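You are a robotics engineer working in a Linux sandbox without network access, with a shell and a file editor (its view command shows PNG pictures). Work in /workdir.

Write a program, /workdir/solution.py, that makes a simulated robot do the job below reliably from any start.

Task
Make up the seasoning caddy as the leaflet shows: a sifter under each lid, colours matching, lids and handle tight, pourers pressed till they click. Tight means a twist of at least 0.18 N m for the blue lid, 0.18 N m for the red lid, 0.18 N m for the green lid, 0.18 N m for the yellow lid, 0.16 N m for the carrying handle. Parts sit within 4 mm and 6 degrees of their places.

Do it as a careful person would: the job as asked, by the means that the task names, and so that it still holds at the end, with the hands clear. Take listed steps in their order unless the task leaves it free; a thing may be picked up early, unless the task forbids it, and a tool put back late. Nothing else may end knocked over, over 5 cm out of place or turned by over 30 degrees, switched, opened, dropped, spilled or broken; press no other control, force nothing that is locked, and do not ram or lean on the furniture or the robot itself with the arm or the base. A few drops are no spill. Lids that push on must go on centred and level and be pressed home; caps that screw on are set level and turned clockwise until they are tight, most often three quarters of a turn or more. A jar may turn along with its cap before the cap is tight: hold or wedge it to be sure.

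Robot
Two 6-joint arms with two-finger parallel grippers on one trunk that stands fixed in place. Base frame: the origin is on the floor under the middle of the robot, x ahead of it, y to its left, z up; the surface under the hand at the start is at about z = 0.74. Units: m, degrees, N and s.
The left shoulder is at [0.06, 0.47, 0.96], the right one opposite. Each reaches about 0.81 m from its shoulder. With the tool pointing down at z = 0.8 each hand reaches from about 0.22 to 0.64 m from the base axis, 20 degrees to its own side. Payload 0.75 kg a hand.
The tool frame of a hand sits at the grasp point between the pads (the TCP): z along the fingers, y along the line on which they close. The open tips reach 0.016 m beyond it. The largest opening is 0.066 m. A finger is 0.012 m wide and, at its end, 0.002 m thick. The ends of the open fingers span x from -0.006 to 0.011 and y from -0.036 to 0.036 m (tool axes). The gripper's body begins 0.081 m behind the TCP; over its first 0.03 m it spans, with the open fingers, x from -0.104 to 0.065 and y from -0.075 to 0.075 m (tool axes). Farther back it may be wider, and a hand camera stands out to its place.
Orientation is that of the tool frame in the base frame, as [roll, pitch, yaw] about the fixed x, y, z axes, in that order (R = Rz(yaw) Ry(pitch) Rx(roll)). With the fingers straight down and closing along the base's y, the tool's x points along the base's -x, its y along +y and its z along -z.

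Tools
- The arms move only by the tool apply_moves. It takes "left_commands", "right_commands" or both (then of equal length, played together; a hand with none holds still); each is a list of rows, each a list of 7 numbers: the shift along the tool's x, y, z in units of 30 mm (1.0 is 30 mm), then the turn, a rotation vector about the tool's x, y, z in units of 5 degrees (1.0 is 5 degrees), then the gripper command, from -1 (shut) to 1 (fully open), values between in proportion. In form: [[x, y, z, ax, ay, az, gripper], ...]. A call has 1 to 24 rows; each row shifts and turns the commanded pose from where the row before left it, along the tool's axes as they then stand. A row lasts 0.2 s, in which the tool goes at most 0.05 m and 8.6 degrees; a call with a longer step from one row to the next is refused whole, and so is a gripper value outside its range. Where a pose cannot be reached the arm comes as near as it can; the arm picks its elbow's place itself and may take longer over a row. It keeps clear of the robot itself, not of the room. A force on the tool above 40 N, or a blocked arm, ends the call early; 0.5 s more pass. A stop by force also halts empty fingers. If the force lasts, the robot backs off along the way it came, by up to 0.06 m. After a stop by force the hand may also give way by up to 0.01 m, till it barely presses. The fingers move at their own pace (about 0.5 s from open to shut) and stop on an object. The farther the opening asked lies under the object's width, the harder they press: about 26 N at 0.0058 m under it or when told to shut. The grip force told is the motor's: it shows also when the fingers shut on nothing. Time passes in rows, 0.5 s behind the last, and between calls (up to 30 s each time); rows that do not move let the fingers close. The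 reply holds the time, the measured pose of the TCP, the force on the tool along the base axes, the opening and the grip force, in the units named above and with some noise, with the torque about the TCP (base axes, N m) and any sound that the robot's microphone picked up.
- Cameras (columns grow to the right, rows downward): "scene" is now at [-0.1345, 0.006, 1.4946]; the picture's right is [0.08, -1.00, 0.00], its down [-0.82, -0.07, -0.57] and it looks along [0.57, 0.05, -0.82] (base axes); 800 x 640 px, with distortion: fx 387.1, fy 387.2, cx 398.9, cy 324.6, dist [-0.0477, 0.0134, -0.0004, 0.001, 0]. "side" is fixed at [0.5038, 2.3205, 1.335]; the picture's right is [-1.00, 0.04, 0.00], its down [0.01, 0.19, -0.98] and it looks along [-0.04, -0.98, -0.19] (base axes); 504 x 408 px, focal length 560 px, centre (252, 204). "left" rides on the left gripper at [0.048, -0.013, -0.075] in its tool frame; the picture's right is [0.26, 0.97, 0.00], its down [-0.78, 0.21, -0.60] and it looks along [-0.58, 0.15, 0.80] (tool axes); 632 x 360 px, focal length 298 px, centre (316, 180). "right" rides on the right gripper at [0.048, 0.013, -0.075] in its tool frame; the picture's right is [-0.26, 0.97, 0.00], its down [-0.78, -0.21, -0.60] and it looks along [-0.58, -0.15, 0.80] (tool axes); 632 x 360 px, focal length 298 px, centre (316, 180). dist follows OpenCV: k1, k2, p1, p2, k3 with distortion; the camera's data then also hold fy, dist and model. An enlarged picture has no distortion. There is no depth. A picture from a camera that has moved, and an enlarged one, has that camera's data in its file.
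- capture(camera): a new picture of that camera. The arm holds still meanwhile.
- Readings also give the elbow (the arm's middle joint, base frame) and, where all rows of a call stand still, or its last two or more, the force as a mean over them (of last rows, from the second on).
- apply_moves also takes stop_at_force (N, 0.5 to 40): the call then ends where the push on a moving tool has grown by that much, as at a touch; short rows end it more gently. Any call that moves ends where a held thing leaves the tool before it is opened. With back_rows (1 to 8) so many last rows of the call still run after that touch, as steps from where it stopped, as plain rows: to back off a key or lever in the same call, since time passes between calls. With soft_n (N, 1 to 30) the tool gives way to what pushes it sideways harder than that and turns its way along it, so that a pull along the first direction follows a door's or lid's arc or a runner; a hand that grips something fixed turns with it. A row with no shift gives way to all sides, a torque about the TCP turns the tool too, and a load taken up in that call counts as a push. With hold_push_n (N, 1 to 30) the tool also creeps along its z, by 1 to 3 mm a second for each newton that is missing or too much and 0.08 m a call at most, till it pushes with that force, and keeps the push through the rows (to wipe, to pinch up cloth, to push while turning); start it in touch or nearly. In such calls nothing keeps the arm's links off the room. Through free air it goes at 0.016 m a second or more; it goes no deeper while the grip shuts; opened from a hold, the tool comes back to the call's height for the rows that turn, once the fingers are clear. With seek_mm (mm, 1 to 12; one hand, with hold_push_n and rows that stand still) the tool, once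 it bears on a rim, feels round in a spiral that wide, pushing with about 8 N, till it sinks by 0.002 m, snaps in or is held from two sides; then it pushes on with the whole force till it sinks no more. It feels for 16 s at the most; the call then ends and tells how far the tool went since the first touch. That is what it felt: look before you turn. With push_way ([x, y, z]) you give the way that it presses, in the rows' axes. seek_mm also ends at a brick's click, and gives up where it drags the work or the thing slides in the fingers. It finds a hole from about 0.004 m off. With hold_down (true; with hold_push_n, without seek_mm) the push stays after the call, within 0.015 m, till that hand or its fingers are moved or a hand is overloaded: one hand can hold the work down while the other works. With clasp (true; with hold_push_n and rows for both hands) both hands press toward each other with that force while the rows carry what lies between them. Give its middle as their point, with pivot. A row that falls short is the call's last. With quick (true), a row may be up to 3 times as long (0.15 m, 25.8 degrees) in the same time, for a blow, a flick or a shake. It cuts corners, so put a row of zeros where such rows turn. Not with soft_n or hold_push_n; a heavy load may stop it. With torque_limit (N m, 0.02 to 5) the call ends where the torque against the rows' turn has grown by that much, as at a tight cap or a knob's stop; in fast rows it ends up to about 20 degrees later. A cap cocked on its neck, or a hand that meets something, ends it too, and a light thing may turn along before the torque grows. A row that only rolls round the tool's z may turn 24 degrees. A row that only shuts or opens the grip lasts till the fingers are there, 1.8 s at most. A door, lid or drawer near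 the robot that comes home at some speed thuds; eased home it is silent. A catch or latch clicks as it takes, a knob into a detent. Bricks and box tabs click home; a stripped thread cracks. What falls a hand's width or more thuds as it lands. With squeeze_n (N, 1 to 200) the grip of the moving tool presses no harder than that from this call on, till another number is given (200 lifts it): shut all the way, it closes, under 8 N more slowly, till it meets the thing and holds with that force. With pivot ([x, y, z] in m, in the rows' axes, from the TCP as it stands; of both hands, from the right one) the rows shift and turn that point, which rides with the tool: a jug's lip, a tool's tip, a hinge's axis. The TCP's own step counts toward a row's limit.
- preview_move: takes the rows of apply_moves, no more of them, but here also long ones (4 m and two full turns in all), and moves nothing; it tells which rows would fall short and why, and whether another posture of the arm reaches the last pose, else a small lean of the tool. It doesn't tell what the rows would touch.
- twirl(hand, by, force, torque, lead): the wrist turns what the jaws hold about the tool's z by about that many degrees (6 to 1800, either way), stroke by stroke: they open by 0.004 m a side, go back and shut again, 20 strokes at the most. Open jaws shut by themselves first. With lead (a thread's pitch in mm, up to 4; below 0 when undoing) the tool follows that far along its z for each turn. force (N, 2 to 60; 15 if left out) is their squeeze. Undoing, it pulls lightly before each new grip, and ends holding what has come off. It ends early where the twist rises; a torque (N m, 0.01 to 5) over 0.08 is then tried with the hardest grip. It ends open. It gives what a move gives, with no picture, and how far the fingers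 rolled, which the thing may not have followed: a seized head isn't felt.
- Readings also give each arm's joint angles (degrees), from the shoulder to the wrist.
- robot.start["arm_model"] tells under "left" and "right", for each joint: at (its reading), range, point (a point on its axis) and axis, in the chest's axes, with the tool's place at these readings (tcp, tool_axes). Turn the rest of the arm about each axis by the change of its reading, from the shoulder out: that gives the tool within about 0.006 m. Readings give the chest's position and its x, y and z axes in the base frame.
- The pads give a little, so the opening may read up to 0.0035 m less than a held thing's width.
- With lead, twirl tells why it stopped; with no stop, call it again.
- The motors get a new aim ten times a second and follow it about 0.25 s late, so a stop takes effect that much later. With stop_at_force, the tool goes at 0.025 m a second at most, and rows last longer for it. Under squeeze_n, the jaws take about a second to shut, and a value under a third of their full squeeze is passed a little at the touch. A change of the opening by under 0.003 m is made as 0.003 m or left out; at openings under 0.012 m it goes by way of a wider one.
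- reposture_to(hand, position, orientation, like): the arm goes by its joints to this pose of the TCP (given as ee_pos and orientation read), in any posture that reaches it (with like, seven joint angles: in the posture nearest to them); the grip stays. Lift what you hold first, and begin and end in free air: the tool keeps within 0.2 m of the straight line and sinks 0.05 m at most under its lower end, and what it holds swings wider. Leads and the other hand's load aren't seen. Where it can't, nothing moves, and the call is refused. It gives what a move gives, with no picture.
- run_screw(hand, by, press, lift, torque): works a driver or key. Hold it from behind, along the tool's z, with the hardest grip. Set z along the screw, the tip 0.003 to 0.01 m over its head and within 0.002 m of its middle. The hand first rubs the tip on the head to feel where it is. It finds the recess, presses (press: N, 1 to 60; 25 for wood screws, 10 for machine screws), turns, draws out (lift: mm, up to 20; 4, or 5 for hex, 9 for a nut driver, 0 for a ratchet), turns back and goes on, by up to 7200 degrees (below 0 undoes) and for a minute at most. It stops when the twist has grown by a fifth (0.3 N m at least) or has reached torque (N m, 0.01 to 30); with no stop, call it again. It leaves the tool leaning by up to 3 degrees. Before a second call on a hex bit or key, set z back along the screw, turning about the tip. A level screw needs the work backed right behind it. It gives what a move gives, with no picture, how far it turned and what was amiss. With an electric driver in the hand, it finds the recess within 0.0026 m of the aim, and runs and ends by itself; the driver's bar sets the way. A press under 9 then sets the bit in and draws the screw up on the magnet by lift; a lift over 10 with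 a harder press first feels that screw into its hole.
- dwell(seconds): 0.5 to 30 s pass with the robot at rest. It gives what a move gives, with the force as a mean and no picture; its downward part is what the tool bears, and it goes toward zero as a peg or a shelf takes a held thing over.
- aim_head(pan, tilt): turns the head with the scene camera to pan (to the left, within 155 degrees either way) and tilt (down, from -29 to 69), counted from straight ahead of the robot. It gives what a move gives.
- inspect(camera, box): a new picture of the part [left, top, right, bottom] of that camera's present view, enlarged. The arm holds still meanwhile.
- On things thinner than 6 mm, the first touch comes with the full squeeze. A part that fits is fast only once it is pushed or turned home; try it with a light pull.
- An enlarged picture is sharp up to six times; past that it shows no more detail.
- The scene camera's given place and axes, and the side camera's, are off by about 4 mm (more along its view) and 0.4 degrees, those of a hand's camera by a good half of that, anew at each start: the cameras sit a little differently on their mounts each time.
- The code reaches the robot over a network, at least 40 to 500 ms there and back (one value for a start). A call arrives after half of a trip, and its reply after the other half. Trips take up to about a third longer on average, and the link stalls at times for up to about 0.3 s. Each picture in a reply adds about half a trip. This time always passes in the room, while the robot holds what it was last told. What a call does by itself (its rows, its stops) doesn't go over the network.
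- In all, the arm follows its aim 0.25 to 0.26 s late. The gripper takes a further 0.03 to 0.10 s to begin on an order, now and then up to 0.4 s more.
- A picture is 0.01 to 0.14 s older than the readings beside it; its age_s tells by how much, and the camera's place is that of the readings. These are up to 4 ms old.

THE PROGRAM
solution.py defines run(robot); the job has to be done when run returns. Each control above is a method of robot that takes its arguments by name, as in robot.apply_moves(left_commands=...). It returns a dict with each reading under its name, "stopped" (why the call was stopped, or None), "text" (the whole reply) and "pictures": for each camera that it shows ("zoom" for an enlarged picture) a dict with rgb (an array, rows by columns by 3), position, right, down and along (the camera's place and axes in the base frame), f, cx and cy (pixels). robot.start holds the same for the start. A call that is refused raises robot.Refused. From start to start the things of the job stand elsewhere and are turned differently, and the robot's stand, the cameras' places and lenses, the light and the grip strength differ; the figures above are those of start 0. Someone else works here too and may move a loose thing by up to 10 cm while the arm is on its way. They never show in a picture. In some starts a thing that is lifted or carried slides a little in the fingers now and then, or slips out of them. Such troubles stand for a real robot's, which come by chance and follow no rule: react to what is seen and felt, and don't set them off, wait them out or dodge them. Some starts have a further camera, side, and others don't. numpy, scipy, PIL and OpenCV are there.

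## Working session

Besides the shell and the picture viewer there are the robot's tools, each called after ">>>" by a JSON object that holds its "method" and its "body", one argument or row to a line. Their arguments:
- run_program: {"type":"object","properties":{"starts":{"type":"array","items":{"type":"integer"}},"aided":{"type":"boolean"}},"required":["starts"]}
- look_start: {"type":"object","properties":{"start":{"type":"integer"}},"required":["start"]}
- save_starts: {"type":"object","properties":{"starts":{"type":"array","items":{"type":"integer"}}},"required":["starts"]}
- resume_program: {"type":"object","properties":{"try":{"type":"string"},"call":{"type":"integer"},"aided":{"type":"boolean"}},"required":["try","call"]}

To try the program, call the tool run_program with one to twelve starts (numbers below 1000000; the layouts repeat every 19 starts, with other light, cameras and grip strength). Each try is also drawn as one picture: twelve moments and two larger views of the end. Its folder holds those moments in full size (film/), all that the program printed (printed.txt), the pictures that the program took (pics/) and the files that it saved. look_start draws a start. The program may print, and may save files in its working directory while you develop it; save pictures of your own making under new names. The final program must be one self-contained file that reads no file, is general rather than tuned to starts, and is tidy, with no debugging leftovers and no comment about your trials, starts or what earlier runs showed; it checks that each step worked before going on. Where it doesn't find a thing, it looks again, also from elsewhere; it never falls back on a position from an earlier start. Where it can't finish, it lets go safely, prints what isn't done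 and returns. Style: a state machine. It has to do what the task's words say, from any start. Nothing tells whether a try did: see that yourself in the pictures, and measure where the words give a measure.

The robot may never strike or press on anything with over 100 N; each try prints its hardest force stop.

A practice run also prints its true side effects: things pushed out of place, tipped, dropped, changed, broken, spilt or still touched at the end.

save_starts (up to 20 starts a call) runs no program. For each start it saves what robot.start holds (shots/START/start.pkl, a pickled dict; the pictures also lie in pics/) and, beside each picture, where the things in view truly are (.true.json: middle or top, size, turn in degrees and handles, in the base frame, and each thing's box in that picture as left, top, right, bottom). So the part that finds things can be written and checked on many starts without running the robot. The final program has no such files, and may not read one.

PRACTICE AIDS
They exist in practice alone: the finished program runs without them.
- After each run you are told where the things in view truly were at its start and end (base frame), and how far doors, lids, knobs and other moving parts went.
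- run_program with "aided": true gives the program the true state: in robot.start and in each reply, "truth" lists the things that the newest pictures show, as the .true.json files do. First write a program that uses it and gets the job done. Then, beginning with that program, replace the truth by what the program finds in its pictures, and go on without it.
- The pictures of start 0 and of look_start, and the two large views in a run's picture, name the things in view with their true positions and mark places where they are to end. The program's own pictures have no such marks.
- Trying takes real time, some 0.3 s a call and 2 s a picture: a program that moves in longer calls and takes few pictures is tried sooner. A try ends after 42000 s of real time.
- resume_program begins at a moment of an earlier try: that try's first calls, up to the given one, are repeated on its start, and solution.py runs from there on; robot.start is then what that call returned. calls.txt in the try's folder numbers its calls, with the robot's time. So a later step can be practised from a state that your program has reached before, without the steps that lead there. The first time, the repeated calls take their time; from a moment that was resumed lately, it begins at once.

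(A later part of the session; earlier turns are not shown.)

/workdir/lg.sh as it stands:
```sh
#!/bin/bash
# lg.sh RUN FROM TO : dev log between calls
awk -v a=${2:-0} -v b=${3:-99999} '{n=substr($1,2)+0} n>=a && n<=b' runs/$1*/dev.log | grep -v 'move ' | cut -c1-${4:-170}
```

```bash
cd /workdir && cat exp/dev.py exp/full.py exp/drops.py; cat t86.py; cat dr.py; cat res.sh
```

```text
import pickle, time, sys, types, os, glob
from PIL import Image
np.set_printoptions(precision=2,suppress=True,linewidth=200)
class Proxy:
    def __init__(s,robot): s.attach(robot); s.n=0; s.start=dict(robot.start); s.t=0
    def attach(s,robot): s.__dict__['robot']=robot; s.Refused=robot.Refused
    def __getstate__(s): return dict(n=s.n,t=s.t,start={k:v for k,v in s.start.items() if k!='pictures'})
    def __setstate__(s,d): s.__dict__.update(d)
    def __getattr__(s,name):
        f=getattr(s.__dict__['robot'],name)
        def call(**k):
            s.n+=1; r=f(**k); s.last=r; s.t=r.get('t',s.t)
            odd=[l for l in r['text'].split('\n') if l and not l.startswith(('left','right','t:','chest','head','truth','mean','stops so far'))] if name in('apply_moves','dwell') else []
            if odd: log('TEXT',str(odd)[:300])
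            return r
        return call
def _register():
    m=types.ModuleType(__name__); m.__dict__.update(globals()); sys.modules[__name__]=m
_LOG=open('dev.log','a') if 'runs' in os.getcwd() else sys.stdout
JOB=[None]
def log(*a): print('[%d %.0fs]'%(JOB[0].robot.n,JOB[0].robot.t) if JOB[0] else '',*a,file=_LOG,flush=True)
def checkpoint(job,name=''):
    _register(); keep=[h.sightings for h in job.hands]
    for h in job.hands: h.sightings=[]
    wide=job.eye.wide; job.eye.wide=copy.copy(wide or job); job.eye.wide.rgb=job.eye.wide.hidden=job.eye.wide.raw=None; pickle.dump(job,open(f'ck_{job.robot.n}.pkl','wb')); job.eye.wide=wide; log('checkpoint',name,'%dMB'%(__import__('resource').getrusage(0).ru_maxrss//1024))
    for h,k in zip(job.hands,keep): h.sightings=k
def restore(robot,run,n):
    _register(); job=pickle.load(open(glob.glob(f'/workdir/runs/{run}*/ck_{n}.pkl')[0],'rb')); job.robot.attach(robot); JOB[0]=job
    job.__dict__.setdefault('shaken',False); job.world.__dict__.setdefault('doubtful',[])
    return job
def dump(name,obj):
    _register(); pickle.dump(obj,open(name+'.pkl','wb'))
def truth_now(job,*names):
    T=job.robot.capture(camera='scene').get('truth') or []
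    for t in T:
        if any(n in t['name'] for n in names): log('   truth',t['name'],t['centre'],t['yaw'],t['tilt'])
def shot(tag,v,*parts):
    im=np.ascontiguousarray(np.clip(v.rgb*(1-.35*v.hidden[...,None]),0,255).astype(np.uint8))
    for p in parts:
        for g in p.edges(v.p):
            for u in v.project(g[0]):
                if np.all(np.abs(u)<5000): cv2.circle(im,(int(round(u[0])),int(round(u[1]))),1,(255,0,255),-1)
    cv2.putText(im,'%d %s'%(JOB[0].robot.n,tag),(5,20),0,.6,(255,255,0),2)
    Image.fromarray(im).save('v_%04d_%s.jpg'%(JOB[0].robot.n,tag),quality=88)
def keep(tag,v,**k):
    v2=copy.copy(v); gain=v.rgb.reshape(-1,3).sum(0)/v.raw.reshape(-1,3).sum(0); v2.rgb=None; v2.hidden=np.packbits(v.hidden>0); v2.raw=cv2.imencode('.png',v.raw)[1]
    dump('k_%04d_%s'%(JOB[0].robot.n,tag),dict(view=v2,gain=gain,**k))
def _wrap(owner,name,after):
    if 'runs' not in os.getcwd(): return
    f=owner[name] if isinstance(owner,dict) else getattr(owner,name)
    def g(*a,**k):
        before=after(None,*a,pre=True)
        try: r=f(*a,**k)
        except Trouble as e: after(e,*a,pre=before); raise
        after(r,*a,pre=before); return r
    g.__name__=name
    if isinstance(owner,dict): owner[name]=g
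    else: setattr(owner,name,g)
NAMES={'jar':dict(blue='salt',red='chilli',green='pepper',yellow='cumin'),'cruet':dict(black='soy',orange='vinegar')}
def true_off(part):
    T=JOB[0].robot.last.get('truth') or []
    T=[t for t in T if part.kind in t['name'] and norm(t['centre']-part.middle)<.04]
    if not T: return ''
    t=min(T,key=lambda t:norm(t['centre']-part.middle)); return 'TRUE-est %s tilt %s/%.0f'%(np.round((t['centre']-part.middle)*1e3,1),t['tilt'],np.arccos(part.axis[2])/DEG)+(' %s %s'%(t.get('size'),t.get('foot_top_z')) if part.kind=='handle' else '')
def _see_load(r,h,v,pre):
    if pre is True:
        if 'runs' in os.getcwd(): keep('load',v,held=h.held,pose=h.pose(),grasp=h.grasp,width=h.width)
        return h.held
    log('  load',h.held,'shift',(h.held.p-pre.p)*1e3,'axis',(h.held.axis-pre.axis)/DEG,'clar %.2f'%h.carried().clarity(v),'w %.1f'%(h.width*1e3),'ang %.0f'%(h.grasp.angle/DEG),true_off(h.carried()),'' if r is True else r); shot('load',v,h.carried())
def _refind(r,w,v,part,reach,pre):
    if pre is True: return 0
    if v.size[0]==632:
        log('  refind',part,*((((r.middle-part.middle)*1e3),'turn %.0f'%(angle_between(r.axis,part.axis)/DEG),'plain %.2f'%r.plainness(v.without(w.before(r,v.p))),true_off(r)) if r else ('NONE',))); shot('refind',v,r or part)
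    elif r is None: log('  scene lost',part,part.p)
def _follow(r,w,v,*a,pre):
    if pre is True: return w.caddy
    d=(w.caddy.state-pre.state)*[1e3,1e3,1/DEG]
    if not r or np.abs(d).max()>1 or v.size[0]!=632: log('  caddy','hand' if v.size[0]==632 else 'scene',r,d,w.caddy.state*[1e3,1e3,1/DEG])
    if not r: shot('nocaddy',v.without([*w.parts(),*(a[0] if a else [])]),w.caddy)
LASTVIEW=[None]
_look0=Hand.look
def _look(h): LASTVIEW[0]=_look0(h); return LASTVIEW[0]
Hand.look=_look
def _seated(r,job,st,pre):
    if pre is True: return 0
    part=job.target(); v=LASTVIEW[0]; ok=isinstance(r,Part)
    log('  seated',part,st.hand.name[0]+'%.0f'%(st.grasp.angle/DEG),*(((r.p-part.p)*1e3,r.axis[:2]/DEG,'plain %.2f'%r.plainness(v.without(job.world.before(r,v.p))),true_off(r)) if ok else (r,))); shot('seated',v,r if ok else part)
def _move(r,h,p,*a,pre):
    if pre is True: return 0
    if VERBOSE: log('    move',h.name,'err',(h.pose()[0]-p)*1e3,'F',h.force,('foot z %.1f'%((h.carried().p[2]-TOP+WELL_DEPTH)*1e3)) if h.held else '')
VERBOSE=True
_wrap(Hand,'see_load',_see_load); _wrap(globals(),'refind',_refind); _wrap(globals(),'follow_caddy',_follow); _wrap(Job,'see_seated',_seated); _wrap(Hand,'move',_move)
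def _work(r,job,h,pre):
    site=job.steps[0][1]; st=job.world.stack(site)
    if pre is True: return st[0].into(job.world.caddy.p,job.world.caddy.R).p if st else 0
    T=job.robot.last.get('truth') or []; w=job.world; load=h.held and h.carried()
    near=lambda p:[np.array(t['centre']) for t in T if p.kind in t['name'] and norm(t['centre']-p.middle)<.03]
    msg='stack moved %s'%np.round((st[0].into(w.caddy.p,w.caddy.R).p-pre)[:2]*1e3,1) if st else ''
    cad=[t for t in T if 'caddy' in t['name'] and 'handle' not in t['name']]
    if load and near(load):
        if st and near(st[0]): base=near(st[0])[0]-st[0].middle
        elif cad and not st:
            yaw=w.caddy.yaw+wrap(2*(cad[0]['yaw']*DEG-w.caddy.yaw))/2; base=Caddy(*cad[0]['centre'][:2],yaw).site(site)-w.caddy.site(site)
        else: base=None
        if base is not None:
            e=(near(load)[0]-load.middle-base)*1e3; R=h.pose()[1]; y=unit(R[:,1]*[1,1,0]); msg+=' REL %s %s %.1f %.1f'%(load.kind,h.name[0],e@np.cross(y,UP),e@y)
    if msg: log('     ',msg)
_wrap(Job,'see_work',_work)
def drive(job,state,until=lambda job,state:False):
    while state and not until(job,state):
        name=state.__name__
        if name in('fetch','place','screw','press','tighten','recover','finish','relay','search'): checkpoint(job,name+' '+job.doing())
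        t0=time.process_time()
        try: state=state()
        except (Trouble,job.robot.Refused) as trouble:
            log('TROUBLE',name,job.doing(),trouble); print(f'{job.doing()}: {trouble}'); state=job.recover
    return state
def begin(robot):
    job=Job(Proxy(robot)); JOB[0]=job; return job
def only(job,*keys): job.steps=[(p,s) for p,s in ASSEMBLY if (p.kind,s) in keys or p.kind in keys]
_follow0=Arm.follow
def _follow_logged(self,qs,force=(0,0,0),torque=(0,0,0),free=True,**k):
    q0,aim0,play=self.q.copy(),self.aim.copy(),self.play.copy()
    r=_follow0(self,qs,force,torque,free,**k)
    if 'runs' in os.getcwd():
        with open('follow.pkl','ab') as f: pickle.dump(dict(n=self.robot.n,hand=self.name,q0=q0,aim0=aim0,play=play,qs=np.array(qs),q=self.q,aim=self.aim,free=free,force=force,held=self.held and self.held.kind,F=self.force,T=self.torque,stop=r),f)
    return r
Arm.follow=_follow_logged
VERBOSE=False
_turn0=Job.turn
def _turn(self,run,cap,push,feel):
    log('  turn',run[0].hand.name,'tilt %.0f'%(run[0].grasp.angle/DEG),'x%d'%len(run),'open %.0f'%(run[0].opening*1e3),'to go %.1f'%(self.to_go(cap)*1e3),push)
    return _turn0(self,run,cap,push,feel)
Job.turn=_turn
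_ease0=Hand.ease
def _ease(h):
    log('    ease Fz',h.force[2],'twists',np.array(TW)); TW.clear(); _ease0(h)
Hand.ease=_ease
def run(robot):
    job=begin(robot); drive(job,job.set_up)
TW=[]; _twist0=Hand.twist
def _twist(h): TW.append(_twist0(h)); return TW[-1]
Hand.twist=_twist
VERBOSE=False
RNG=np.random.default_rng(int(os.getcwd().split('start')[-1]) if 'runs' in os.getcwd() else 0)
DROPPED=set(); KINDS=('jar','sifter','lid','cruet','pourer','holder','handle')
def drop_on_the_way(job,share):
    hand=job.carrier(); entry=SEATS[hand.held.kind].entry
    options=stances(hand,Relief(job.world),job.target(),hand.grasp,0.03)
    if not options: return
    stance=min(options,key=lambda s:s.cost+0.2*norm(s.q-hand.q))
    q=hand.solve(*job.over_seat(hand,stance.R,entry+0.016),stance.q)
    route=q is not None and plan_route(hand,Relief(job.world),hand.q,q,hand.width)
    if not route: return
    qs=[q for a,b in itertools.pairwise(route) for q in joint_steps(a,b)]
    k=int(share*len(qs)); qs=qs[:k+3]; kind=hand.held.kind
    before=[np.array(t['centre']) for t in job.robot.capture(camera='scene')['truth'] if kind in t['name']]
    log('DROP',hand.held,'row',k,'of',len(qs),'foot',hand.carried(hand.pose(qs[min(k+1,len(qs)-1)])).p*1e3)
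    hand.send([q+hand.lead(q) for q in qs],[0 if j<k else hand.width+.008 for j in range(len(qs))]); hand.grip(0.0)
    for t in job.robot.capture(camera='scene')['truth']:
        if kind in t['name'] and all(norm(t['centre']-b)>.002 for b in before): log('LANDED',t['name'],t['centre'],t['tilt'])
    raise Trouble('dropped on purpose')
_place0=Job.place
def place(job):
    if job.doing() not in DROPPED and job.steps[0][0].kind in KINDS:
        DROPPED.add(job.doing()); drop_on_the_way(job,RNG.uniform(.1,1))
    return _place0(job)
Job.place=place
def screw(job):
    part,site=job.steps[0]; return job.step_done
Job.screw=screw
def press(job): return job.step_done
Job.press=press
def give_up(job):
    part,site=job.steps[0]; log('GAVEUP',job.doing()); print('GAVE UP',job.doing())
    if any(h.held for h in job.hands): return None
    job.steps=[s for s in job.steps if s is not job.steps[0] and not(s[1]==site and part.kind in('jar','cruet'))]; job.searches,job.shaken,job.world.doubtful=0,False,[]
    return job.survey
Job.give_up=give_up
def step_done(job):
    log('DONE' if any(job.steps[0] is a for a in ASSEMBLY) else 'RECHECKED',job.doing(),'failures',job.failures[job.doing()]); job.steps.pop(0); job.searches,job.shaken,job.world.doubtful=0,False,[]
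    for hand in job.hands: hand.mishaps, hand.heard_click = [], False
    return job.survey
Job.step_done=step_done
_down0=Job.set_down
def set_down(job,stance,part):
    log('  set down',part,'lying' if part.fallen else 'up','ang %.0f'%(stance.grasp.angle/DEG),part.p*1e3); _down0(job,stance,part)
    job.robot.capture(camera='scene'); log('     then',true_off(part))
Job.set_down=set_down
_miss0=find_missing
def find_missing(world,view,parts,around,reach):
    n=len(world.loose); _miss0(world,view,parts,around,reach)
    for f in world.loose[n:]:
        if JOB[0].world: log('  found',type(f).__name__,f,f.middle*1e3,'match %.2f ev %.0f'%(f.match(view),f.evidence(view)),true_off(f)); f.fallen and shot('found',view,f)
def run(robot):
    sys.stdout=open(os.devnull,'w'); job=begin(robot); drive(job,job.set_up)
from dv import *
def thaw(run,ck):
    job=unpickle(f'{run}/ck_{ck}.pkl'); w=fresh(job.world); P=lambda p:(Fallen if p.fallen else Part)(p.kind,p.colour,p.p,p.axis)
    w.loose=[P(p) for p in job.world.loose]; hands=[]
    for h in job.hands:
        H=Hand.__new__(Hand); H.__dict__.update(h.__dict__); H.held=h.held and P(h.held); H.grasp=h.grasp and Grasp(*h.grasp); hands.append(H)
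    return job,w,hands
if __name__=='__main__':
  for run,ck,to in (('057_start14',958,None),('057_start9',1262,(.58748,.26,.744))):
    job,w,hands=thaw(run,ck); H=hands[0]; part,site=job.steps[0]; r=Relief(w)
    tgt=Part(part.kind,part.colour,to) if to else w.seat(Part(part.kind,part.colour),site,0)
    print(run,H.pose()[0],H.q/DEG,H.grasp,H.carried().axis,H.held.fallen)
    for st in stances(H,r,tgt,H.grasp,.03)[:2]:
        end=raised(H,st.q,st.p[2]+.035); print(' to',st.p,st.q/DEG,st.cost,plan_route(H,r,H.q,end,H.width) is not None)
        for z in np.arange(min(H.pose()[0][2],st.p[2]+.035),1.1,.025):
            a,b=raised(H,H.q,z),raised(H,end,z)
            if a is None or b is None: print('  z %.3f'%z,a is None,b is None); continue
            seg=lambda a,b,m,ab:(all(r.clears(H.points(q,H.width),m,ab) for q in np.linspace(a,b,20)[1:-1]),round(max(np.arccos(H.carried(H.pose(q)).axis[2]) for q in np.linspace(a,b,20))/DEG))
            print('  z %.3f'%z,seg(H.q,a,.002,0),seg(a,b,.016,.015),seg(b,end,.002,0))
import sys,re,glob
for d in sorted(glob.glob(f'runs/{sys.argv[1]}*')):
    print('==',d); line=''
    for l in open(d+'/dev.log'):
        n=l.split()[0][1:]
        if 'DROP' in l: line+=n+' '
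        elif 'LANDED' in l: m=re.search(r'\[([-\d., ]+)\] (\S+)$',l.strip()); c=[float(x) for x in m[1].split(',')]; line+='L(%.0f %.0f %.0f t%s) '%(*[1e3*x for x in c],m[2])
        elif 'found Fallen' in l: line+='F '
        elif 'set down' in l: line+='>'+('lying' if 'lying' in l else 'up')+' '
        elif 'TROUBLE' in l and 'on purpose' not in l:
            t=l.strip().split('TROUBLE ')[1].split(); s='!'+t[0]+':'+' '.join(t[-4:])
            line+=('" ' if line.rstrip('" ').endswith(s) else s+' ')
        elif 'DONE' in l or 'GAVEUP' in l:
            name=l.split('DONE ' if 'DONE' in l else 'GAVEUP ')[1].split(' failures')[0].strip().replace('sifter on the','sifter')
            if 'GAVEUP' in l or '!' in line or 'F ' in line or len(sys.argv)>2: print(('ok  ' if 'DONE' in l else 'FAIL'),name,line[:330])
            line=''
#!/bin/bash
# res.sh RUN CALL STATE : build a solution that resumes
cat > exp/resume.py <<F
VERBOSE=${4:-False}
def run(robot):
    job=restore(robot,'$1',$2); drive(job,job.$3)
F
python3 build.py exp/dev.py exp/full.py exp/resume.py
```

```bash
cd /workdir && cat src/30_view* src/40_caddy*
```

```text
# ---------------------------------------------------------------- pictures

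class View:
    """A picture with its camera's place p and axes R (right, down, along)."""

    def __init__(self, picture, pose=None, gain=(1, 1, 1)):
        self.raw = np.asarray(picture["rgb"])
        self.rgb = self.raw.astype(np.float32) * np.float32(gain)
        self.size = np.array(self.raw.shape[1::-1])
        self.focal = np.array([picture["f"], picture.get("fy", picture["f"])], float)
        self.centre = np.array([picture["cx"], picture["cy"]], float) - 0.5
        self.dist = picture.get("dist")
        u, _, vt = np.linalg.svd(np.array([picture["right"], picture["down"], picture["along"]], float).T)
        self.p, self.R = pose or (np.array(picture["position"], float), u @ vt)
        self.hidden = np.zeros(self.raw.shape[:2], np.float32)

    def moved(self, x, about):
        """The same picture, its camera turned by x[:3] about a point and shifted by x[3:]."""
        view, turn = copy.copy(self), rot(x[:3])
        view.p, view.R = about + turn @ (self.p - about) + x[3:], turn @ self.R
        return view

    def project(self, points):
        d = (np.asarray(points, float) - self.p) @ self.R
        n = d[..., :2] / np.maximum(d[..., 2:], 1e-3)
        if self.dist is not None:
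            k1, k2, p1, p2, k3 = self.dist
            x, y = n[..., 0], n[..., 1]
            r2 = np.minimum(x * x + y * y, 4.0)
            g = 1 + r2 * (k1 + r2 * (k2 + r2 * k3))
            n = np.stack([x * g + 2 * p1 * x * y + p2 * (r2 + 2 * x * x),
                          y * g + 2 * p2 * x * y + p1 * (r2 + 2 * y * y)], -1)
        return n * self.focal + self.centre

    def ray(self, pixels):
        n = (np.asarray(pixels, float) - self.centre) / self.focal
        if self.dist is not None:
            n = cv2.undistortPoints(n.reshape(-1, 1, 2), np.eye(3), np.array(self.dist, float)).reshape(n.shape)
        return np.concatenate([n, np.ones_like(n[..., :1])], -1) @ self.R.T

    def on_level(self, pixels, z):
        """The points at height z that these pixels show."""
        d = self.ray(pixels)
        return self.p + d * ((z - self.p[2]) / d[..., 2])[..., None]

    def scale(self, point):
        """Pixels to the metre at this point."""
        return self.focal[0] / max((point - self.p) @ self.R[:, 2], 0.02)

    def shows(self, pixels, margin=2):
        inside = np.all((pixels > margin) & (pixels < self.size - 1 - margin), -1)
        return inside & (sample(self.hidden, pixels) < 0.01)

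    def without(self, parts):
        """The same view with these parts, and what lies behind them, marked as unseen."""
        view = copy.copy(self)
        view.hidden = self.hidden.copy()
        for part in parts:
            part.hide_in(view)
        return view

    def hide(self, points, grow=0):
        """Marks what lies behind the convex hull of these points as unseen."""
        points = points[(points - self.p) @ self.R[:, 2] > 0.01]
        if len(points) < 3:
            return
        pixels = np.clip(self.project(points), -5000, 5000).astype(np.int32)
        hull = cv2.convexHull(pixels)
        cv2.fillConvexPoly(self.hidden, hull, 1.0)
        if grow:
            cv2.polylines(self.hidden, [hull], True, 1.0, 2 * int(grow) + 1)


def sample(image, pixels):
    """The image's values at these pixels, interpolated."""
    pixels = np.asarray(pixels, np.float32)
    shape = pixels.shape[:-1]
    count = int(np.prod(shape))
    flat = np.zeros((-(-max(count, 1) // 1024) * 1024, 2), np.float32)
    flat[:count] = pixels.reshape(-1, 2)
    out = cv2.remap(image, flat.reshape(-1, 1024, 2), None, cv2.INTER_LINEAR, borderMode=cv2.BORDER_REPLICATE)
    return out.reshape(len(flat), -1)[:count].reshape(shape + image.shape[2:])


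def blur(image, sigma):
    return cv2.GaussianBlur(image, (0, 0), sigma)


def chroma(rgb):
    """Colour apart from brightness: red against green, and yellow against blue."""
    r, g, b = np.moveaxis(np.asarray(rgb, np.float32), -1, 0)
    total = r + g + b + 30
    return np.stack([(r - g) / total, (0.5 * (r + g) - b) / total], -1)


def level_grid(low, high, z, cell):
    """Points of a level rectangle, x down its rows and y along them."""
    x, y = np.meshgrid(np.arange(low[0], high[0], cell), np.arange(low[1], high[1], cell), indexing="ij")
    return np.stack([x, y, np.full_like(x, z)], -1)


def edge_normals(view, points, inward, along):
    """Unit steps in the picture across edges that run along `along`, to the side of inward."""
    start = view.project(points)
    normal = unit(view.project(points + 1e-4 * along) - start)[:, ::-1] * [1, -1]
    return normal * np.where(np.sum((view.project(points + 1e-4 * inward) - start) * normal, 1) < 0, -1, 1)[:, None]


def trace(view, points, inward, along, reach, colour):
    """Looks for an edge across each point, within reach pixels.

    The edges run along `along`, and inward points to the side that has this colour.
    Returns the pixels found, the edges' normals, which points found an edge and which were in sight.
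    """
    start, normal = view.project(points), edge_normals(view, points, inward, along)
    tangent = normal[:, ::-1] * [1, -1]
    steps = np.arange(-np.ceil(reach) - 3, np.ceil(reach) + 3.01, 0.5)
    grid = start[:, None] + normal[:, None] * steps[:, None]
    colours = sum(sample(view.rgb, grid + k * tangent[:, None]) for k in (-1.5, -0.5, 0.5, 1.5)) / 4
    colours = cv2.GaussianBlur(colours, (7, 1), 1.2, sigmaY=0.01)
    slope = norm(colours[:, 6:-4] - colours[:, 4:-6])
    steps = steps[5:-5]
    score = slope * np.exp(-0.5 * (steps / reach) ** 2) * outline_rating(colour, colours[:, 10:], colours[:, :-10])
    score[:, [0, -1]] = 0
    score[:, 1:-1] *= (slope[:, 1:-1] >= slope[:, 2:]) & (slope[:, 1:-1] >= slope[:, :-2])
    rows, best = np.arange(len(points)), np.clip(score.argmax(1), 1, len(steps) - 2)
    a, b, c = (slope[rows, best + k] for k in (-1, 0, 1))
    shift = np.clip(0.25 * (a - c) / np.minimum(a - 2 * b + c, -1e-6), -0.25, 0.25)
    found = start + normal * (steps[best] + shift)[:, None]
    seen = view.shows(start) & view.shows(found + 2 * normal) & view.shows(found - 2 * normal)
    return found, normal, seen & (score[rows, best] > 2.5), seen


def misfit(view, points, found, normal):
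    """How many pixels each point lies off the edge that was found for it."""
    return np.sum((view.project(points) - found) * normal, 1)


# ---------------------------------------------------------------- colours and outlines

# Each paint with the faintest tint and the leeway in hue, in degrees, that are taken for it.
Paint = namedtuple("Paint", "rgb faintest leeway")
PAINT = {"blue": Paint((55, 95, 170), 0.06, 26), "red": Paint((180, 55, 50), 0.08, 15),
         "green": Paint((70, 135, 75), 0.04, 40), "yellow": Paint((210, 175, 55), 0.09, 13),
         "orange": Paint((200, 110, 45), 0.11, 13), "wood": Paint((160, 125, 75), 0.06, 13)}
BAMBOO = np.array([165.0, 143.0, 111.0])
ROOM_GREY = np.array([112.0, 115.0, 118.0])
# The contrast that is put down for an edge out of sight.
UNSEEN = 0.25


def likeness(rgb, colour):
    """How much these pixels look like a colour, from 0 to 1."""
    tint, light = chroma(rgb), np.mean(rgb, -1)
    if colour != "bamboo" and colour not in PAINT:
        grey = np.clip((0.1 - norm(tint)) / 0.04, 0, 1)
        return np.float32(grey * np.clip((95 - light) / 30, 0, 1) if colour == "black" else grey)
    own = chroma(BAMBOO if colour == "bamboo" else PAINT[colour].rgb)
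    along, across = tint @ unit(own), tint @ unit(own[::-1] * [1, -1])
    if colour == "bamboo":
        # In the shade the wood's tint grows stronger.
        off = along - norm(own)
        return np.float32(np.exp(-0.5 * np.hypot(off / np.where(off > 0, 0.06, 0.04), across / 0.035) ** 3))
    strength = np.clip(along / PAINT[colour].faintest - 1, 0, 1)
    return np.float32(strength * np.exp(-0.5 * (np.arctan2(across, along) / (PAINT[colour].leeway * DEG)) ** 4))


def outline_rating(colour, inner, outer):
    """How well the colours on both sides of an edge suit the outline of a piece of this colour."""
    own = likeness(inner, colour)
    if colour in PAINT:
        return own * (1.15 - likeness(outer, colour))
    if colour == "white":
        return own * (np.min(inner, -1) > np.min(outer, -1))
    if colour == "black":
        return own * (np.mean(inner, -1) < np.mean(outer, -1))
    if colour == "steel":
        return 0.6 + 0.4 * own
    if colour == "cream":
        yellower = np.clip((chroma(inner) - chroma(outer))[..., 1] / 0.02, 0, 1)
        return own * (yellower + (np.mean(inner, -1) > np.mean(outer, -1))) / 2
    return own


class Outlined:
    """A thing that is made out by its edges.

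    Its edges(eye) lists what an eye sees of them, as (points, way into the piece, way along the edge, colour).
    """

    def trace(self, view, reach):
        """Its edge points that a view shows, with the pixels and normals found, and how many were in sight."""
        results, seen = [(np.zeros((0, 3)), np.zeros((0, 2)), np.zeros((0, 2)))], 0
        for points, inward, along, colour in self.edges(view.p):
            found, normal, good, in_sight = trace(view, points, inward, along, reach, colour)
            results.append((points[good], found[good], normal[good]))
            seen += in_sight.sum()
        return (*(np.concatenate(column) for column in zip(*results)), seen)

    def in_sight(self, view):
        """How many of its edge points lie where a view could show them."""
        return sum(view.shows(view.project(group[0])).sum() for group in self.edges(view.p))

    def plainness(self, view):
        """How plainly a view shows its outline just where it is (0 to 1)."""
        return self.contrast(view, np.zeros((1, 3)), min(0.0015, 2.5 / view.scale(self.p)))[0]

    def clarity(self, view):
        """Like plainness, but for just those of its edges that are in sight."""
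        count = sum(len(group[0]) for group in self.edges(view.p))
        return UNSEEN + (self.plainness(view) - UNSEEN) * count / (self.in_sight(view) + 8)

    def match(self, view):
        """How surely a view shows it just here (0 to 1): by its plainness, and by the share of edges found in place."""
        slack = max(1.2, 0.0007 * view.scale(self.p))
        points, found, normal, seen = self.trace(view, slack + 1)
        return (self.plainness(view) + np.sum(np.abs(misfit(view, points, found, normal)) < slack) / (seen + 8)) / 2

    def evidence(self, view):
        """How many more of its edges a view bears out than would match by chance."""
        return (self.match(view) - 0.55) * self.in_sight(view)

    def contrast(self, view, shifts, width, stride=1):
        """How plainly a view shows its outline, this wide, with the thing moved by each of these shifts (0 to 1)."""
        total, count = np.zeros(len(shifts)), 0
        for *group, colour in self.edges(view.p):
            points, inward, along = (column[::stride] for column in group)
            pixels = view.project(points + shifts[:, None])
            across = max(1.5, width * view.scale(points[0])) * edge_normals(view, points, inward, along)
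            inner, outer = (sample(view.rgb, pixels + way * across) for way in (1, -1))
            plain = np.minimum(norm(inner - outer) / 35, 1) * np.minimum(outline_rating(colour, inner, outer), 1)
            total += np.where(view.shows(pixels), plain, UNSEEN).sum(1)
            count += len(points)
        return total / max(count, 1)


def search(view, poses, reach, step, stride=1, plane=np.eye(3)):
    """The best match in a view among these poses of a thing, and its contrast.

    Each pose is shifted within reach along the first two axes of plane.
    """
    reach = np.broadcast_to(reach, 2)
    shifts = level_grid(-reach, reach + 1e-6, 0, step).reshape(-1, 3) @ plane.T
    scores = np.array([pose.contrast(view, shifts, 0.8 * step, stride) for pose in poses])
    k, j = np.unravel_index(scores.argmax(), scores.shape)
    return poses[k].shifted(shifts[j]), scores[k, j]


# ---------------------------------------------------------------- the caddy and its surroundings

TOP = 0.765
WELL_DEPTH = 0.013
WELLS = {"blue": (-0.108, -0.038, 0.0242), "red": (-0.036, -0.038, 0.0242), "green": (0.036, -0.038, 0.0242),
         "yellow": (0.108, -0.038, 0.0242), "black": (-0.108, 0.038, 0.0232), "orange": (0.108, 0.038, 0.0232),
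         "steel": (0.05, 0.04, 0.0162)}
SITES = {name: well[:2] for name, well in WELLS.items()} | {"stud": (-0.012, 0.030)}
TRAY_FLOOR, RIM = 0.744, 0.003
LEAFLET_SLOPE = rot_y(30 * DEG) @ UP


def straight_edge(start, end, inward, step):
    """Points along an edge short of its ends, each with the way inward and the way along."""
    start, end = np.array(start, float), np.array(end, float)
    shares = np.linspace(0, 1, int(norm(end - start) / step) + 1)[1:-1]
    return [(start + s * (end - start), inward, unit(end - start)) for s in shares]


def rectangle_edges(half, step):
    corners = np.array([[1, 1, 0], [-1, 1, 0], [-1, -1, 0], [1, -1, 0]]) * [*half, 0]
    return [row for a, b in zip(corners, np.roll(corners, -1, 0)) for row in straight_edge(a, b, unit(-a - b), step)]


class Board(Outlined):
    """A flat-sided thing on the table: its place, at its own height LEVEL, and its turn."""

    def __init__(self, x, y, yaw):
        self.state = np.array([x, y, yaw], float)
        self.p, self.yaw, self.R = np.array([x, y, self.LEVEL]), yaw, rot_z(yaw)

    def at(self, x, y, z=0.0):
        return self.p + self.R @ [x, y, z]

    def place(self, points):
        return self.p + points @ self.R.T

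    def local(self, points):
        return (points - self.p) @ self.R

    def shifted(self, shift):
        return type(self)(*(self.p + shift)[:2], self.yaw)

    def outside(self, points):
        """How far points lie outside its rectangle, seen from above."""
        return np.max(np.abs(self.local(points)[..., :2]) - self.HALF, -1)

    def edges(self, eye):
        points, inward, along = np.array(self.EDGES).transpose(1, 0, 2) @ self.R.T
        return [(self.p + points, inward, along, self.COLOUR)]


class Caddy(Board):
    LEVEL, HALF, COLOUR = TOP, np.array([0.15, 0.075]), "bamboo"
    EDGES = rectangle_edges(HALF, 0.005) + [(r * out + [x, y, 0], out, np.cross(out, UP)) for x, y, r in WELLS.values()
                                            for out in heading(np.arange(0, 360, 10) * DEG)]

    def site(self, name, height=0.0):
        """The point over a well or the stud at this height above the wells' floors."""
        return self.at(*SITES[name], height - WELL_DEPTH)

    def colour(self, view):
        """The colour of its wood in the raw picture."""
        points, inward = self.edges(view.p)[0][:2]
        pixels = view.project(points + 0.005 * inward)
        return np.median(sample(view.raw, pixels[view.shows(pixels)]), 0)


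class Tray(Board):
    LEVEL, HALF, COLOUR = 0.751, np.array([0.14, 0.13]), "cream"
    # Its near side shows down to the foot of the wall.
    EDGES = [(point - 0.007 * UP * (inward[0] > 0.5), inward, along) for point, inward, along in rectangle_edges(HALF, 0.014)]


class Leaflet(Board):
    """The leaflet's stand, placed by the middle of its foot."""
    LEVEL, COLOUR, WIDTH, LENGTH = TABLE, "white", 0.42, 0.297
    EDGES = straight_edge((0, -WIDTH / 2, 0.002), (0, WIDTH / 2, 0.002), LEAFLET_SLOPE, 0.02)
    for y in (-WIDTH / 2, WIDTH / 2):
        EDGES += straight_edge((0, y, 0), LENGTH * LEAFLET_SLOPE + (0, y, 0), (0, -np.sign(y), 0), 0.02)


class TableEdge(Board):
    LEVEL, COLOUR = TABLE, "white"
    EDGES = straight_edge((0, -0.4, 0), (0, 0.4, 0), (1, 0, 0), 0.015)


def search_caddy(view, around, reach, yaws):
    """The pose at which the caddy's pattern best matches the wood in a view, and how well (0 to 1)."""
    cell, half = 0.004, 44
    span = reach + half * cell
    grid = level_grid(around[:2] - span, around[:2] + span, TOP, cell)
    pixels = view.project(grid)
    smooth = blur(view.rgb, max(0.7, 0.3 * cell * view.scale(at_height(around, TOP))))
    image = np.float32((2 * likeness(sample(smooth, pixels), "bamboo") - 1) * view.shows(pixels))
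    offsets = level_grid([-half * cell] * 2, [(half + 0.5) * cell] * 2, 0, cell)
    best = (-1.0, None)
    for yaw in yaws:
        local = (offsets @ rot_z(yaw))[..., :2]
        outside = np.max(np.abs(local) - Caddy.HALF, -1)
        in_well = np.any([norm(local - [x, y]) < r for x, y, r in WELLS.values()], 0)
        pattern = np.float32(np.where(in_well, -1.0, np.where(outside < 0, 1.0, -0.5 * (outside < 0.02))))
        scores = cv2.matchTemplate(image, pattern, cv2.TM_CCORR) / np.abs(pattern).sum()
        i, j = np.unravel_index(scores.argmax(), scores.shape)
        if scores[i, j] > best[0]:
            best = (scores[i, j], Caddy(*grid[i + half, j + half, :2], yaw))
    return best[1], best[0]


def fit_board(view, board, reaches=(0.004, 0.002, 0.001)):
    """Fits a board's pose to its edges in a view. Returns it, and the share of its edges in sight that fit."""
    for reach in reaches:
        pixels = max(2.0, reach * view.scale(board.p))
        points, found, normal, seen = board.trace(view, pixels)
        local, start, kind = board.local(points), board.state, type(board)

        def residual(x):
            return misfit(view, kind(*x).place(local), found, normal), (x - start) / [0.01, 0.01, 0.1]
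        board = kind(*gauss_newton(residual, start, 2, max(0.5, pixels / 5))[0])
    fitting = np.abs(residual(board.state)[0]) < max(1.2, 0.0012 * view.scale(board.p))
    return board, fitting.sum() / max(seen, len(board.EDGES) / 7)


def register(view, caddy, reaches=(0.008, 0.006, 0.004, 0.002, 0.001, 0.001)):
    """Moves a view's camera till it sees the caddy where that stands. Returns it, its edges and their share."""
    first = view
    x = np.zeros(6)
    for reach in reaches:
        pixels = max(2.0, reach * view.scale(caddy.p))
        points, found, normal, seen = caddy.trace(view, pixels)

        def residual(x):
            return misfit(first.moved(x, caddy.p), points, found, normal), x / ([0.1] * 3 + [0.03] * 3)
        x = gauss_newton(residual, x, 2, max(0.4, pixels / 6))[0]
        view = first.moved(x, caddy.p)
    good = np.abs(residual(x)[0]) < 0.9
    return view, (points[good], found[good], normal[good]), good.sum() / max(seen, 60)
```

```bash
cd /workdir && cat src/45_parts*
```

```text
# ---------------------------------------------------------------- parts

def profile(*corners):
    """The outline of a turned piece from its foot up, given as (radius, height) in mm."""
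    return 0.001 * np.array(corners, float).T


# The room that each kind of part takes up.
BULK = {
    "jar": profile((23, 0), (23, 52), (18.5, 56), (18.5, 70)),
    "cruet": profile((22, 0), (22, 72), (12, 90), (12, 104)),
    "holder": profile((15, 0), (15, 61)),
    "sifter": profile((18.7, 0), (18.7, 10)),
    "lid": profile((23.3, 0), (23.3, 22.6)),
    "pourer": profile((7, 0), (7, 8.9), (13, 9), (13, 20), (11, 22), (4, 22.1), (2.5, 40)),
    "handle": profile((7, 0), (7, 117.9), (9, 118), (17, 124), (17, 142), (13, 146)),
    "sleeve": profile((11.5, 0), (11.5, 23)),
    "stud": profile((11, 0), (11, 2), (4, 2.1), (4, 17)),
}
# The pieces of it that a camera makes out, with their colour (None: the part's own).
LOOKS = {
    "jar": [(None, profile((23.3, 19.8), (23.3, 45.9)))],
    "cruet": [(None, profile((22.3, 23.6), (22.3, 49.8)))],
    "holder": [("steel", profile((15, 0), (15, 57))), ("steel", profile((13, 60.5), (0, 60.5))),
               ("black", profile((3, 60.6), (0, 60.6)))],
    "sifter": [(None, profile((18.5, 9.8), (0, 9.8))), ("steel", profile((0, 0), (18.7, 0), (18.7, 9.8), (0, 9.8)))],
    "lid": [(None, profile((0, 0), (23.3, 0), (23.3, 22.6), (0, 22.6))), ("steel", profile((22.8, 22.6), (0, 22.6)))],
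    "pourer": [(None, profile((0, 0), (5.5, 0), (7, 1.5), (7, 9), (13, 9), (13, 20))),
               ("steel", profile((4, 22), (2.5, 40), (0, 40))), ("steel", profile((13, 20), (11, 22), (0, 22))),
               ("steel", profile((0, 0), (5.5, 0), (7, 1.5), (7, 9)))],
    "handle": [(None, profile((9, 118), (17, 124), (17, 142), (13, 146), (0, 146))),
               ("steel", profile((0, 0), (7, 0), (7, 118))), ("steel", profile((13, 146), (0, 146)))],
}
# Further pieces by which a fallen part's foot is told from its top.
ENDS = {
    "jar": [("steel", profile((0, 0), (23, 0), (23, 52), (18.5, 56), (18.5, 65), (16, 70), (0, 70)))],
    "cruet": [("steel", profile((0, 0), (22, 0), (22, 72), (10, 88), (10, 104), (0, 104)))],
    "sifter": [("steel", profile((0, 0), (16.2, 0))), (None, profile((0, 0), (18.5, 0))),
               ("steel", profile((1.3, 9.8), (0, 9.8)))],
    "lid": [("steel", profile((0, 0), (19.3, 0))), ("steel", profile((0, 0), (22.8, 0)))],
}
# The kinds that may rest on their sides.
LYING = ("pourer", "handle")
# The contrast from which a part counts as seen, and from which it does in the hand.
PLAIN, FAINT = 0.42, 0.36
# The match from which a part counts as found; grey ones have more look-alikes.
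SURE = {"jar": 0.55, "cruet": 0.56, "lid": 0.55, "handle": 0.55, "holder": 0.62, "pourer": 0.66, "sifter": 0.7}
# The evidence from which a part counts as found fallen.
AMPLE = 8


class Part(Outlined):
    """A turned part: where the middle of its foot is, and its axis from there to its top."""
    fallen = False

    def __init__(self, kind, colour, p=(0, 0, 0), axis=UP):
        self.kind, self.colour = kind, colour
        self.p, self.axis = np.array(p, float), unit(axis)
        self.radius, self.height = BULK[kind].max(1)

    def __str__(self):
        return self.kind if self.colour in ("steel", "white", "wood") else f"{self.colour} {self.kind}"

    @property
    def middle(self):
        return self.at(self.height / 2)

    @property
    def mark(self):
        """The middle of the piece by which it is best made out."""
        return self.at(LOOKS[self.kind][0][1][1].mean())

    @property
    def upright(self):
        return self.axis[2] > 0.7

    def oddness(self):
        """How unlikely it is to rest with this axis, from 0 to 1."""
        return 0.0 if self.upright else abs(self.axis[2])

    def shows_in(self, view):
        """Whether a view shows it just here surely enough for it to count as found."""
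        return self.match(view) > SURE[self.kind]

    def at(self, height):
        return self.p + height * self.axis

    def posed(self, p, axis=UP, height=0.0):
        """The same part with this axis, and with the point at this height on it at p."""
        return type(self)(self.kind, self.colour, p - height * unit(axis), axis)

    def shifted(self, shift):
        return self.posed(self.p + shift, self.axis)

    def turned(self, R, height):
        """The same part turned about the point at this height on its axis."""
        return self.posed(self.at(height), R @ self.axis, height)

    def pointing(self, axis):
        """The same part turned about its mark to have this axis."""
        return self.posed(self.mark, axis, norm(self.mark - self.p))

    def laid(self, point, axis):
        """The same part with this axis, at rest on a floor with its mark over a point of it."""
        part = self.pointing(axis)
        return part.shifted(point - at_height(part.mark, part.rings()[..., 2].min()))

    def into(self, p, R):
        """The same part in the frame at p with the axes R."""
        return self.posed((self.p - p) @ R, self.axis @ R)

    def out_of(self, p, R):
        """The same part, which is given in the frame at p with the axes R, in the base frame."""
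        return self.posed(p + R @ self.p, R @ self.axis)

    def holds(self, points, shape, margin=0.0):
        """Whether points lie within a profile of the part, grown by a margin."""
        d = points - self.p
        z = d @ self.axis
        r = np.sqrt(np.maximum(np.sum(d * d, -1) - z * z, 0))
        return (r < np.interp(z, shape[1], shape[0]) + margin) & (z > shape[1, 0] - margin) & (z < shape[1, -1] + margin)

    def rings(self, step=1.0, count=16):
        """Rings of points on its surface, at each corner of its bulk and at most a step apart."""
        radii, heights = BULK[self.kind]
        z = np.union1d(heights, np.arange(0, self.height, step))
        ring = heading(np.arange(count) * 2 * np.pi / count) @ between(UP, self.axis).T
        return self.p + z[:, None, None] * self.axis + np.interp(z, heights, radii)[:, None, None] * ring

    def hide_in(self, view, grow=3):
        rings = self.rings()
        for pair in zip(rings, rings[1:]):
            view.hide(np.vstack(pair), grow)

    def edges(self, eye):
        sight = eye - self.p
        height = sight @ self.axis
        u = unit(sight - height * self.axis)
        v, away = np.cross(self.axis, u), max(sight @ u, 1e-6)
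        groups = []
        for colour, shape in LOOKS[self.kind] + (ENDS.get(self.kind, []) if self.fallen else []):
            rows = []
            r, z = shape
            dr, dz = unit(np.diff(shape).T).T
            for k in np.nonzero(r)[0]:
                angles = np.linspace(0, 2 * np.pi, int(12 + 1700 * r[k]), endpoint=False)
                out = np.outer(np.cos(angles), u) + np.outer(np.sin(angles), v)
                # A rim shows as an outline where just one of the faces that meet there faces the eye.
                below, above = ((dz[j] * (away * np.cos(angles) - r[k]) - dr[j] * (height - z[k])) / norm(sight)
                                if 0 <= j < len(dr) else -np.ones_like(angles) for j in (k - 1, k))
                least = 0.01 if 0 < k < len(dr) else 0.15
                for j, way, shown in ((k - 1, -1, (below > least) & (above < 0)), (k, 1, (above > least) & (below < 0))):
                    rows += [(self.at(z[k]) + r[k] * o, way * (dr[j] * o + dz[j] * self.axis), np.cross(self.axis, o))
                             for o in out[shown]]
            for k in np.nonzero(dz > 0.1)[0]:
                slope = dr[k] / dz[k]
                c = (r[k] + slope * (height - z[k])) / away
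                for o in [c * u + side * np.sqrt(1 - c * c) * v for side in (1, -1)] if abs(c) < 1 else []:
                    rows += [(self.at(z[k] + h) + (r[k] + slope * h) * o, -o, dr[k] * o + dz[k] * self.axis)
                             for h in np.arange(0.001, z[k + 1] - z[k], 0.0025 * norm(sight) / away)]
            if not rows:
                continue
            points, inward, along = np.array(rows).transpose(1, 0, 2)
            shown = np.ones(len(points), bool)
            if self.kind in LYING or self.fallen and len(r) > 5:
                to_eye = unit(eye - points)
                outward = unit(np.cross(to_eye, along))
                outward *= -np.sign(np.sum(outward * inward, 1))[:, None]
                run = np.arange(-0.04, 0.04, 0.001)
                rays = (points + 0.0008 * outward)[:, None] + to_eye[:, None] * run[:, None]
                whole = BULK[self.kind] if self.kind in LYING else shape
                shown = ~np.any(self.holds(rays, shape) | self.holds(rays, whole) & (run > 0), 1)
            if shown.any():
                groups.append((points[shown], inward[shown], along[shown], colour or self.colour))
        return groups


class Fallen(Part):
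    """A part that has been dropped or knocked over, and may lie any way."""
    fallen = True

    def oddness(self):
        if self.kind == "sifter":
            return norm(self.axis[:2])
        return max(-self.axis[2], 0.0) if self.height > 2 * self.radius else 0.0

    def shows_in(self, view):
        return super().shows_in(view) and self.evidence(view) > AMPLE


def width_at(part, height):
    return 2 * np.interp(height, *BULK[part.kind][::-1])


def fit_part(views, part, shift, lean, reaches=(0.003, 0.002, 0.001, 0.001)):
    """Fits a part's pose to its edges in some views.

    The columns of shift and lean span how far its middle is expected to be off and turned.
    Returns the part as fitted, and the share of its edges in sight that fit.
    """
    first, x = part, np.zeros(6)

    def moved(x):
        return first.posed(first.middle + shift @ x[:3], rot(lean @ x[3:]) @ first.axis, first.height / 2)

    for reach in reaches:
        sizes = [max(2.0, reach * view.scale(first.middle)) for view in views]
        traces = [part.trace(view, size) for view, size in zip(views, sizes)]

        def residual(x):
            now = moved(x)
            turn = between(part.axis, now.axis)
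            return np.concatenate([misfit(view, now.p + (t[0] - part.p) @ turn.T, *t[1:3]) * min(1.0, 3 / size)
                                   for view, t, size in zip(views, traces, sizes)]), x
        x = gauss_newton(residual, x, 2, 0.6)[0]
        fitting = np.sum(np.abs(residual(x)[0]) < 1.2)
        part = moved(x)
    return part, fitting / max(sum(t[3] for t in traces), 25)


def resting_poses(part, point, yaws):
    """Ways in which a part may rest with its thickest place over a point of the floor."""
    if part.fallen:
        tilts = np.array([0, 22, 45, 68, 112, 135, 158, 180]) * DEG
        tilted = [np.cos(tilt) * UP + np.sin(tilt) * heading(yaw) for tilt in tilts
                  for yaw in np.linspace(0, 2 * np.pi, 1 + int(16 * np.sin(tilt)), endpoint=False)]
        return [part.laid(point, axis) for axis in [*heading(yaws), *tilted]]
    if part.kind == "pourer":
        return [part.posed(point + part.radius * UP, heading(yaw), 0.015) for yaw in yaws] + [part.posed(point)]
    if part.kind == "handle":
        return [part.posed(point + part.radius * UP, heading(yaw) + 0.04 * UP, 0.133) for yaw in yaws]
    return [part.posed(point)]


def fit_resting(views, part, reaches=(0.003, 0.002, 0.001, 0.001)):
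    """Fits the pose of a part that is known to rest on a floor."""
    if part.fallen:
        return fit_part(views, part, 0.005 * np.eye(3), 8 * DEG * np.eye(3), (0.004, *reaches))
    if not part.upright:
        lean = np.stack([5 * DEG * UP, 3 * DEG * np.cross(part.axis, UP), 0 * UP], 1)
        return fit_part(views, part, np.diag([0.004, 0.004, 0.001]), lean, reaches)
    return fit_part(views, part, np.diag([0.004, 0.004, 0.0003]), np.zeros((3, 3)), reaches)


def refine_resting(view, part, reach, turns):
    """A resting part fitted to a view, within reach of this pose and, if it lies, turned by one of these angles."""
    starts, fits = [part], []
    if part.kind == "pourer" and not part.upright:
        # A pourer may rest tipped onto its spout or its plug, or be propped up by a tray's rim.
        starts = [part.posed(part.at(0.015), heading(bearing(part.axis)) + np.tan(tip * DEG) * UP, 0.015)
                  for tip in (0, -13, 13, -28, 31)]
    for start in starts:
        poses = [start] if start.upright else [start.turned(rot_z(turn), norm(start.mark - start.p)) for turn in turns]
        fits.append(fit_resting([view], search(view, poses, reach, 0.0015)[0])[0])
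    if part.fallen:
        fits.append(fit_resting([view], fits[0].pointing(-fits[0].axis))[0])
    return likeliest(view, fits)


def likeliest(view, poses):
    """Of some resting poses of a part, the one for which a view bears out most edges; an odd one needs more."""
    return max(filter(None, poses), key=lambda pose: pose.evidence(view) - 15 * pose.oddness(), default=None)


def find_resting(view, part, floor):
    """The pose that a view bears out best for a part that rests on one of these floor points; or None."""
    centre = floor.mean(0)
    shifts = floor - centre
    yaws = np.arange(0, 360, 6 if part.kind == "handle" else 20) * DEG
    poses = resting_poses(part, centre, yaws)
    scores = np.zeros((len(poses), len(shifts)))
    colour = blur(likeness(view.rgb, part.colour) * (1 - view.hidden), 0.002 * view.scale(centre))
    for k, pose in enumerate(poses):
        groups = pose.edges(view.p)
        for points, inward, *_ in groups[:1]:
            likely = sample(colour, view.project((points + 0.003 * inward)[::6] + shifts[:, None])).mean(1) > 0.2
            scores[k, likely] = pose.contrast(view, shifts[likely], 0.0025, 3)
        if part.fallen:
            # A pose that shows few edges matches more easily by chance.
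            scores[k] = (scores[k] - UNSEEN) * np.sqrt(sum(len(group[0]) for group in groups))
    fits, (count, least) = [], (20, 0) if part.fallen else (8, 0.6 * scores.max())
    while len(fits) < count and scores.max() > least:
        k, j = np.unravel_index(scores.argmax(), scores.shape)
        fits.append(refine_resting(view, poses[k].shifted(shifts[j]), 0.003, yaws[1] * np.array([-0.5, 0, 0.5])))
        similar = [pose.axis @ poses[k].axis > np.cos(25 * DEG) for pose in poses]
        scores[np.ix_(similar, norm(shifts - shifts[j]) < 0.008)] = 0
    return likeliest(view, fits)
```

```bash
cd /workdir && ls runs | tail -12; ls runs/058_start59*/ | grep ck_ | tr '\n' ' '; echo; ./lg.sh 058_start59 330 420 170 | head -60
```

```text
057_start14
057_start18
057_start4
057_start7
057_start9
058_start59
058_start60
058_start62
058_start64
058_start67
058_start68
058_start69
ck_1019.pkl ck_1027.pkl ck_1046.pkl ck_1056.pkl ck_1057.pkl ck_106.pkl ck_1068.pkl ck_1078.pkl ck_1079.pkl ck_1089.pkl ck_1097.pkl ck_1112.pkl ck_1236.pkl ck_126.pkl ck_134.pkl ck_151.pkl ck_160.pkl ck_179.pkl ck_187.pkl ck_205.pkl ck_213.pkl ck_232.pkl ck_240.pkl ck_257.pkl ck_265.pkl ck_282.pkl ck_290.pkl ck_303.pkl ck_342.pkl ck_372.pkl ck_391.pkl ck_414.pkl ck_480.pkl ck_488.pkl ck_500.pkl ck_566.pkl ck_615.pkl ck_623.pkl ck_637.pkl ck_683.pkl ck_71.pkl ck_731.pkl ck_738.pkl ck_751.pkl ck_79.pkl ck_826.pkl ck_875.pkl ck_882.pkl ck_899.pkl ck_906.pkl ck_924.pkl ck_931.pkl ck_957.pkl ck_97.pkl ck_975.pkl ck_985.pkl ck_999.pkl 
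[335 612s]     ease Fz 7.5 twists []
[342 630s]   seated blue lid l0 [-0.38  0.19 -4.91] [0.14 0.51] plain 0.65 
[342 630s] checkpoint tighten blue lid 219MB
[346 650s]   seated blue lid l50 [-0.39  0.17 -6.3 ] [0.23 0.97] plain 0.83 
[355 667s]   seated blue lid r20 [-1.15 -1.33 -5.16] [0.17 0.38] plain 0.80 
[355 667s]   turn right tilt 20 x5 open 63 to go 1.2 4.0
[363 677s]     ease Fz 3.1 twists [0.08 0.61]
[369 685s]     ease Fz 2.5 twists [0.64]
[372 689s] TROUBLE tighten blue lid no free way for the right hand
[372 689s] checkpoint recover blue lid 219MB
[372 689s]     ease Fz -4.9 twists []
[379 703s]     ease Fz 0.2 twists []
[388 716s]   caddy scene True [-0.14 -0.43 -0.28] [391.55  76.99 349.24]
[391 725s]   seated blue lid l0 [-0.84  1.43 -4.57] [0.05 0.37] plain 0.71 
[391 725s] checkpoint screw blue lid 219MB
[394 734s]   caddy hand True [-0.16  1.16  0.  ] [391.3   78.23 349.18]
[394 734s]   seated blue lid l0 [ 0.61 -1.46 -4.67] [-0.47  0.2 ] plain 0.61 
[394 734s]   turn left tilt 0 x45 open 63 to go 1.7 9.0
[407 757s]     ease Fz 6.9 twists []
[414 776s]   seated blue lid l0 [ 0.5  -1.15 -5.1 ] [-0.22  0.29] plain 0.63 
[414 776s] checkpoint tighten blue lid 219MB
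[420 799s]   seated blue lid r64 [ 0.68 -1.47 -6.5 ] [-0.01 -0.64] plain 0.80 
```

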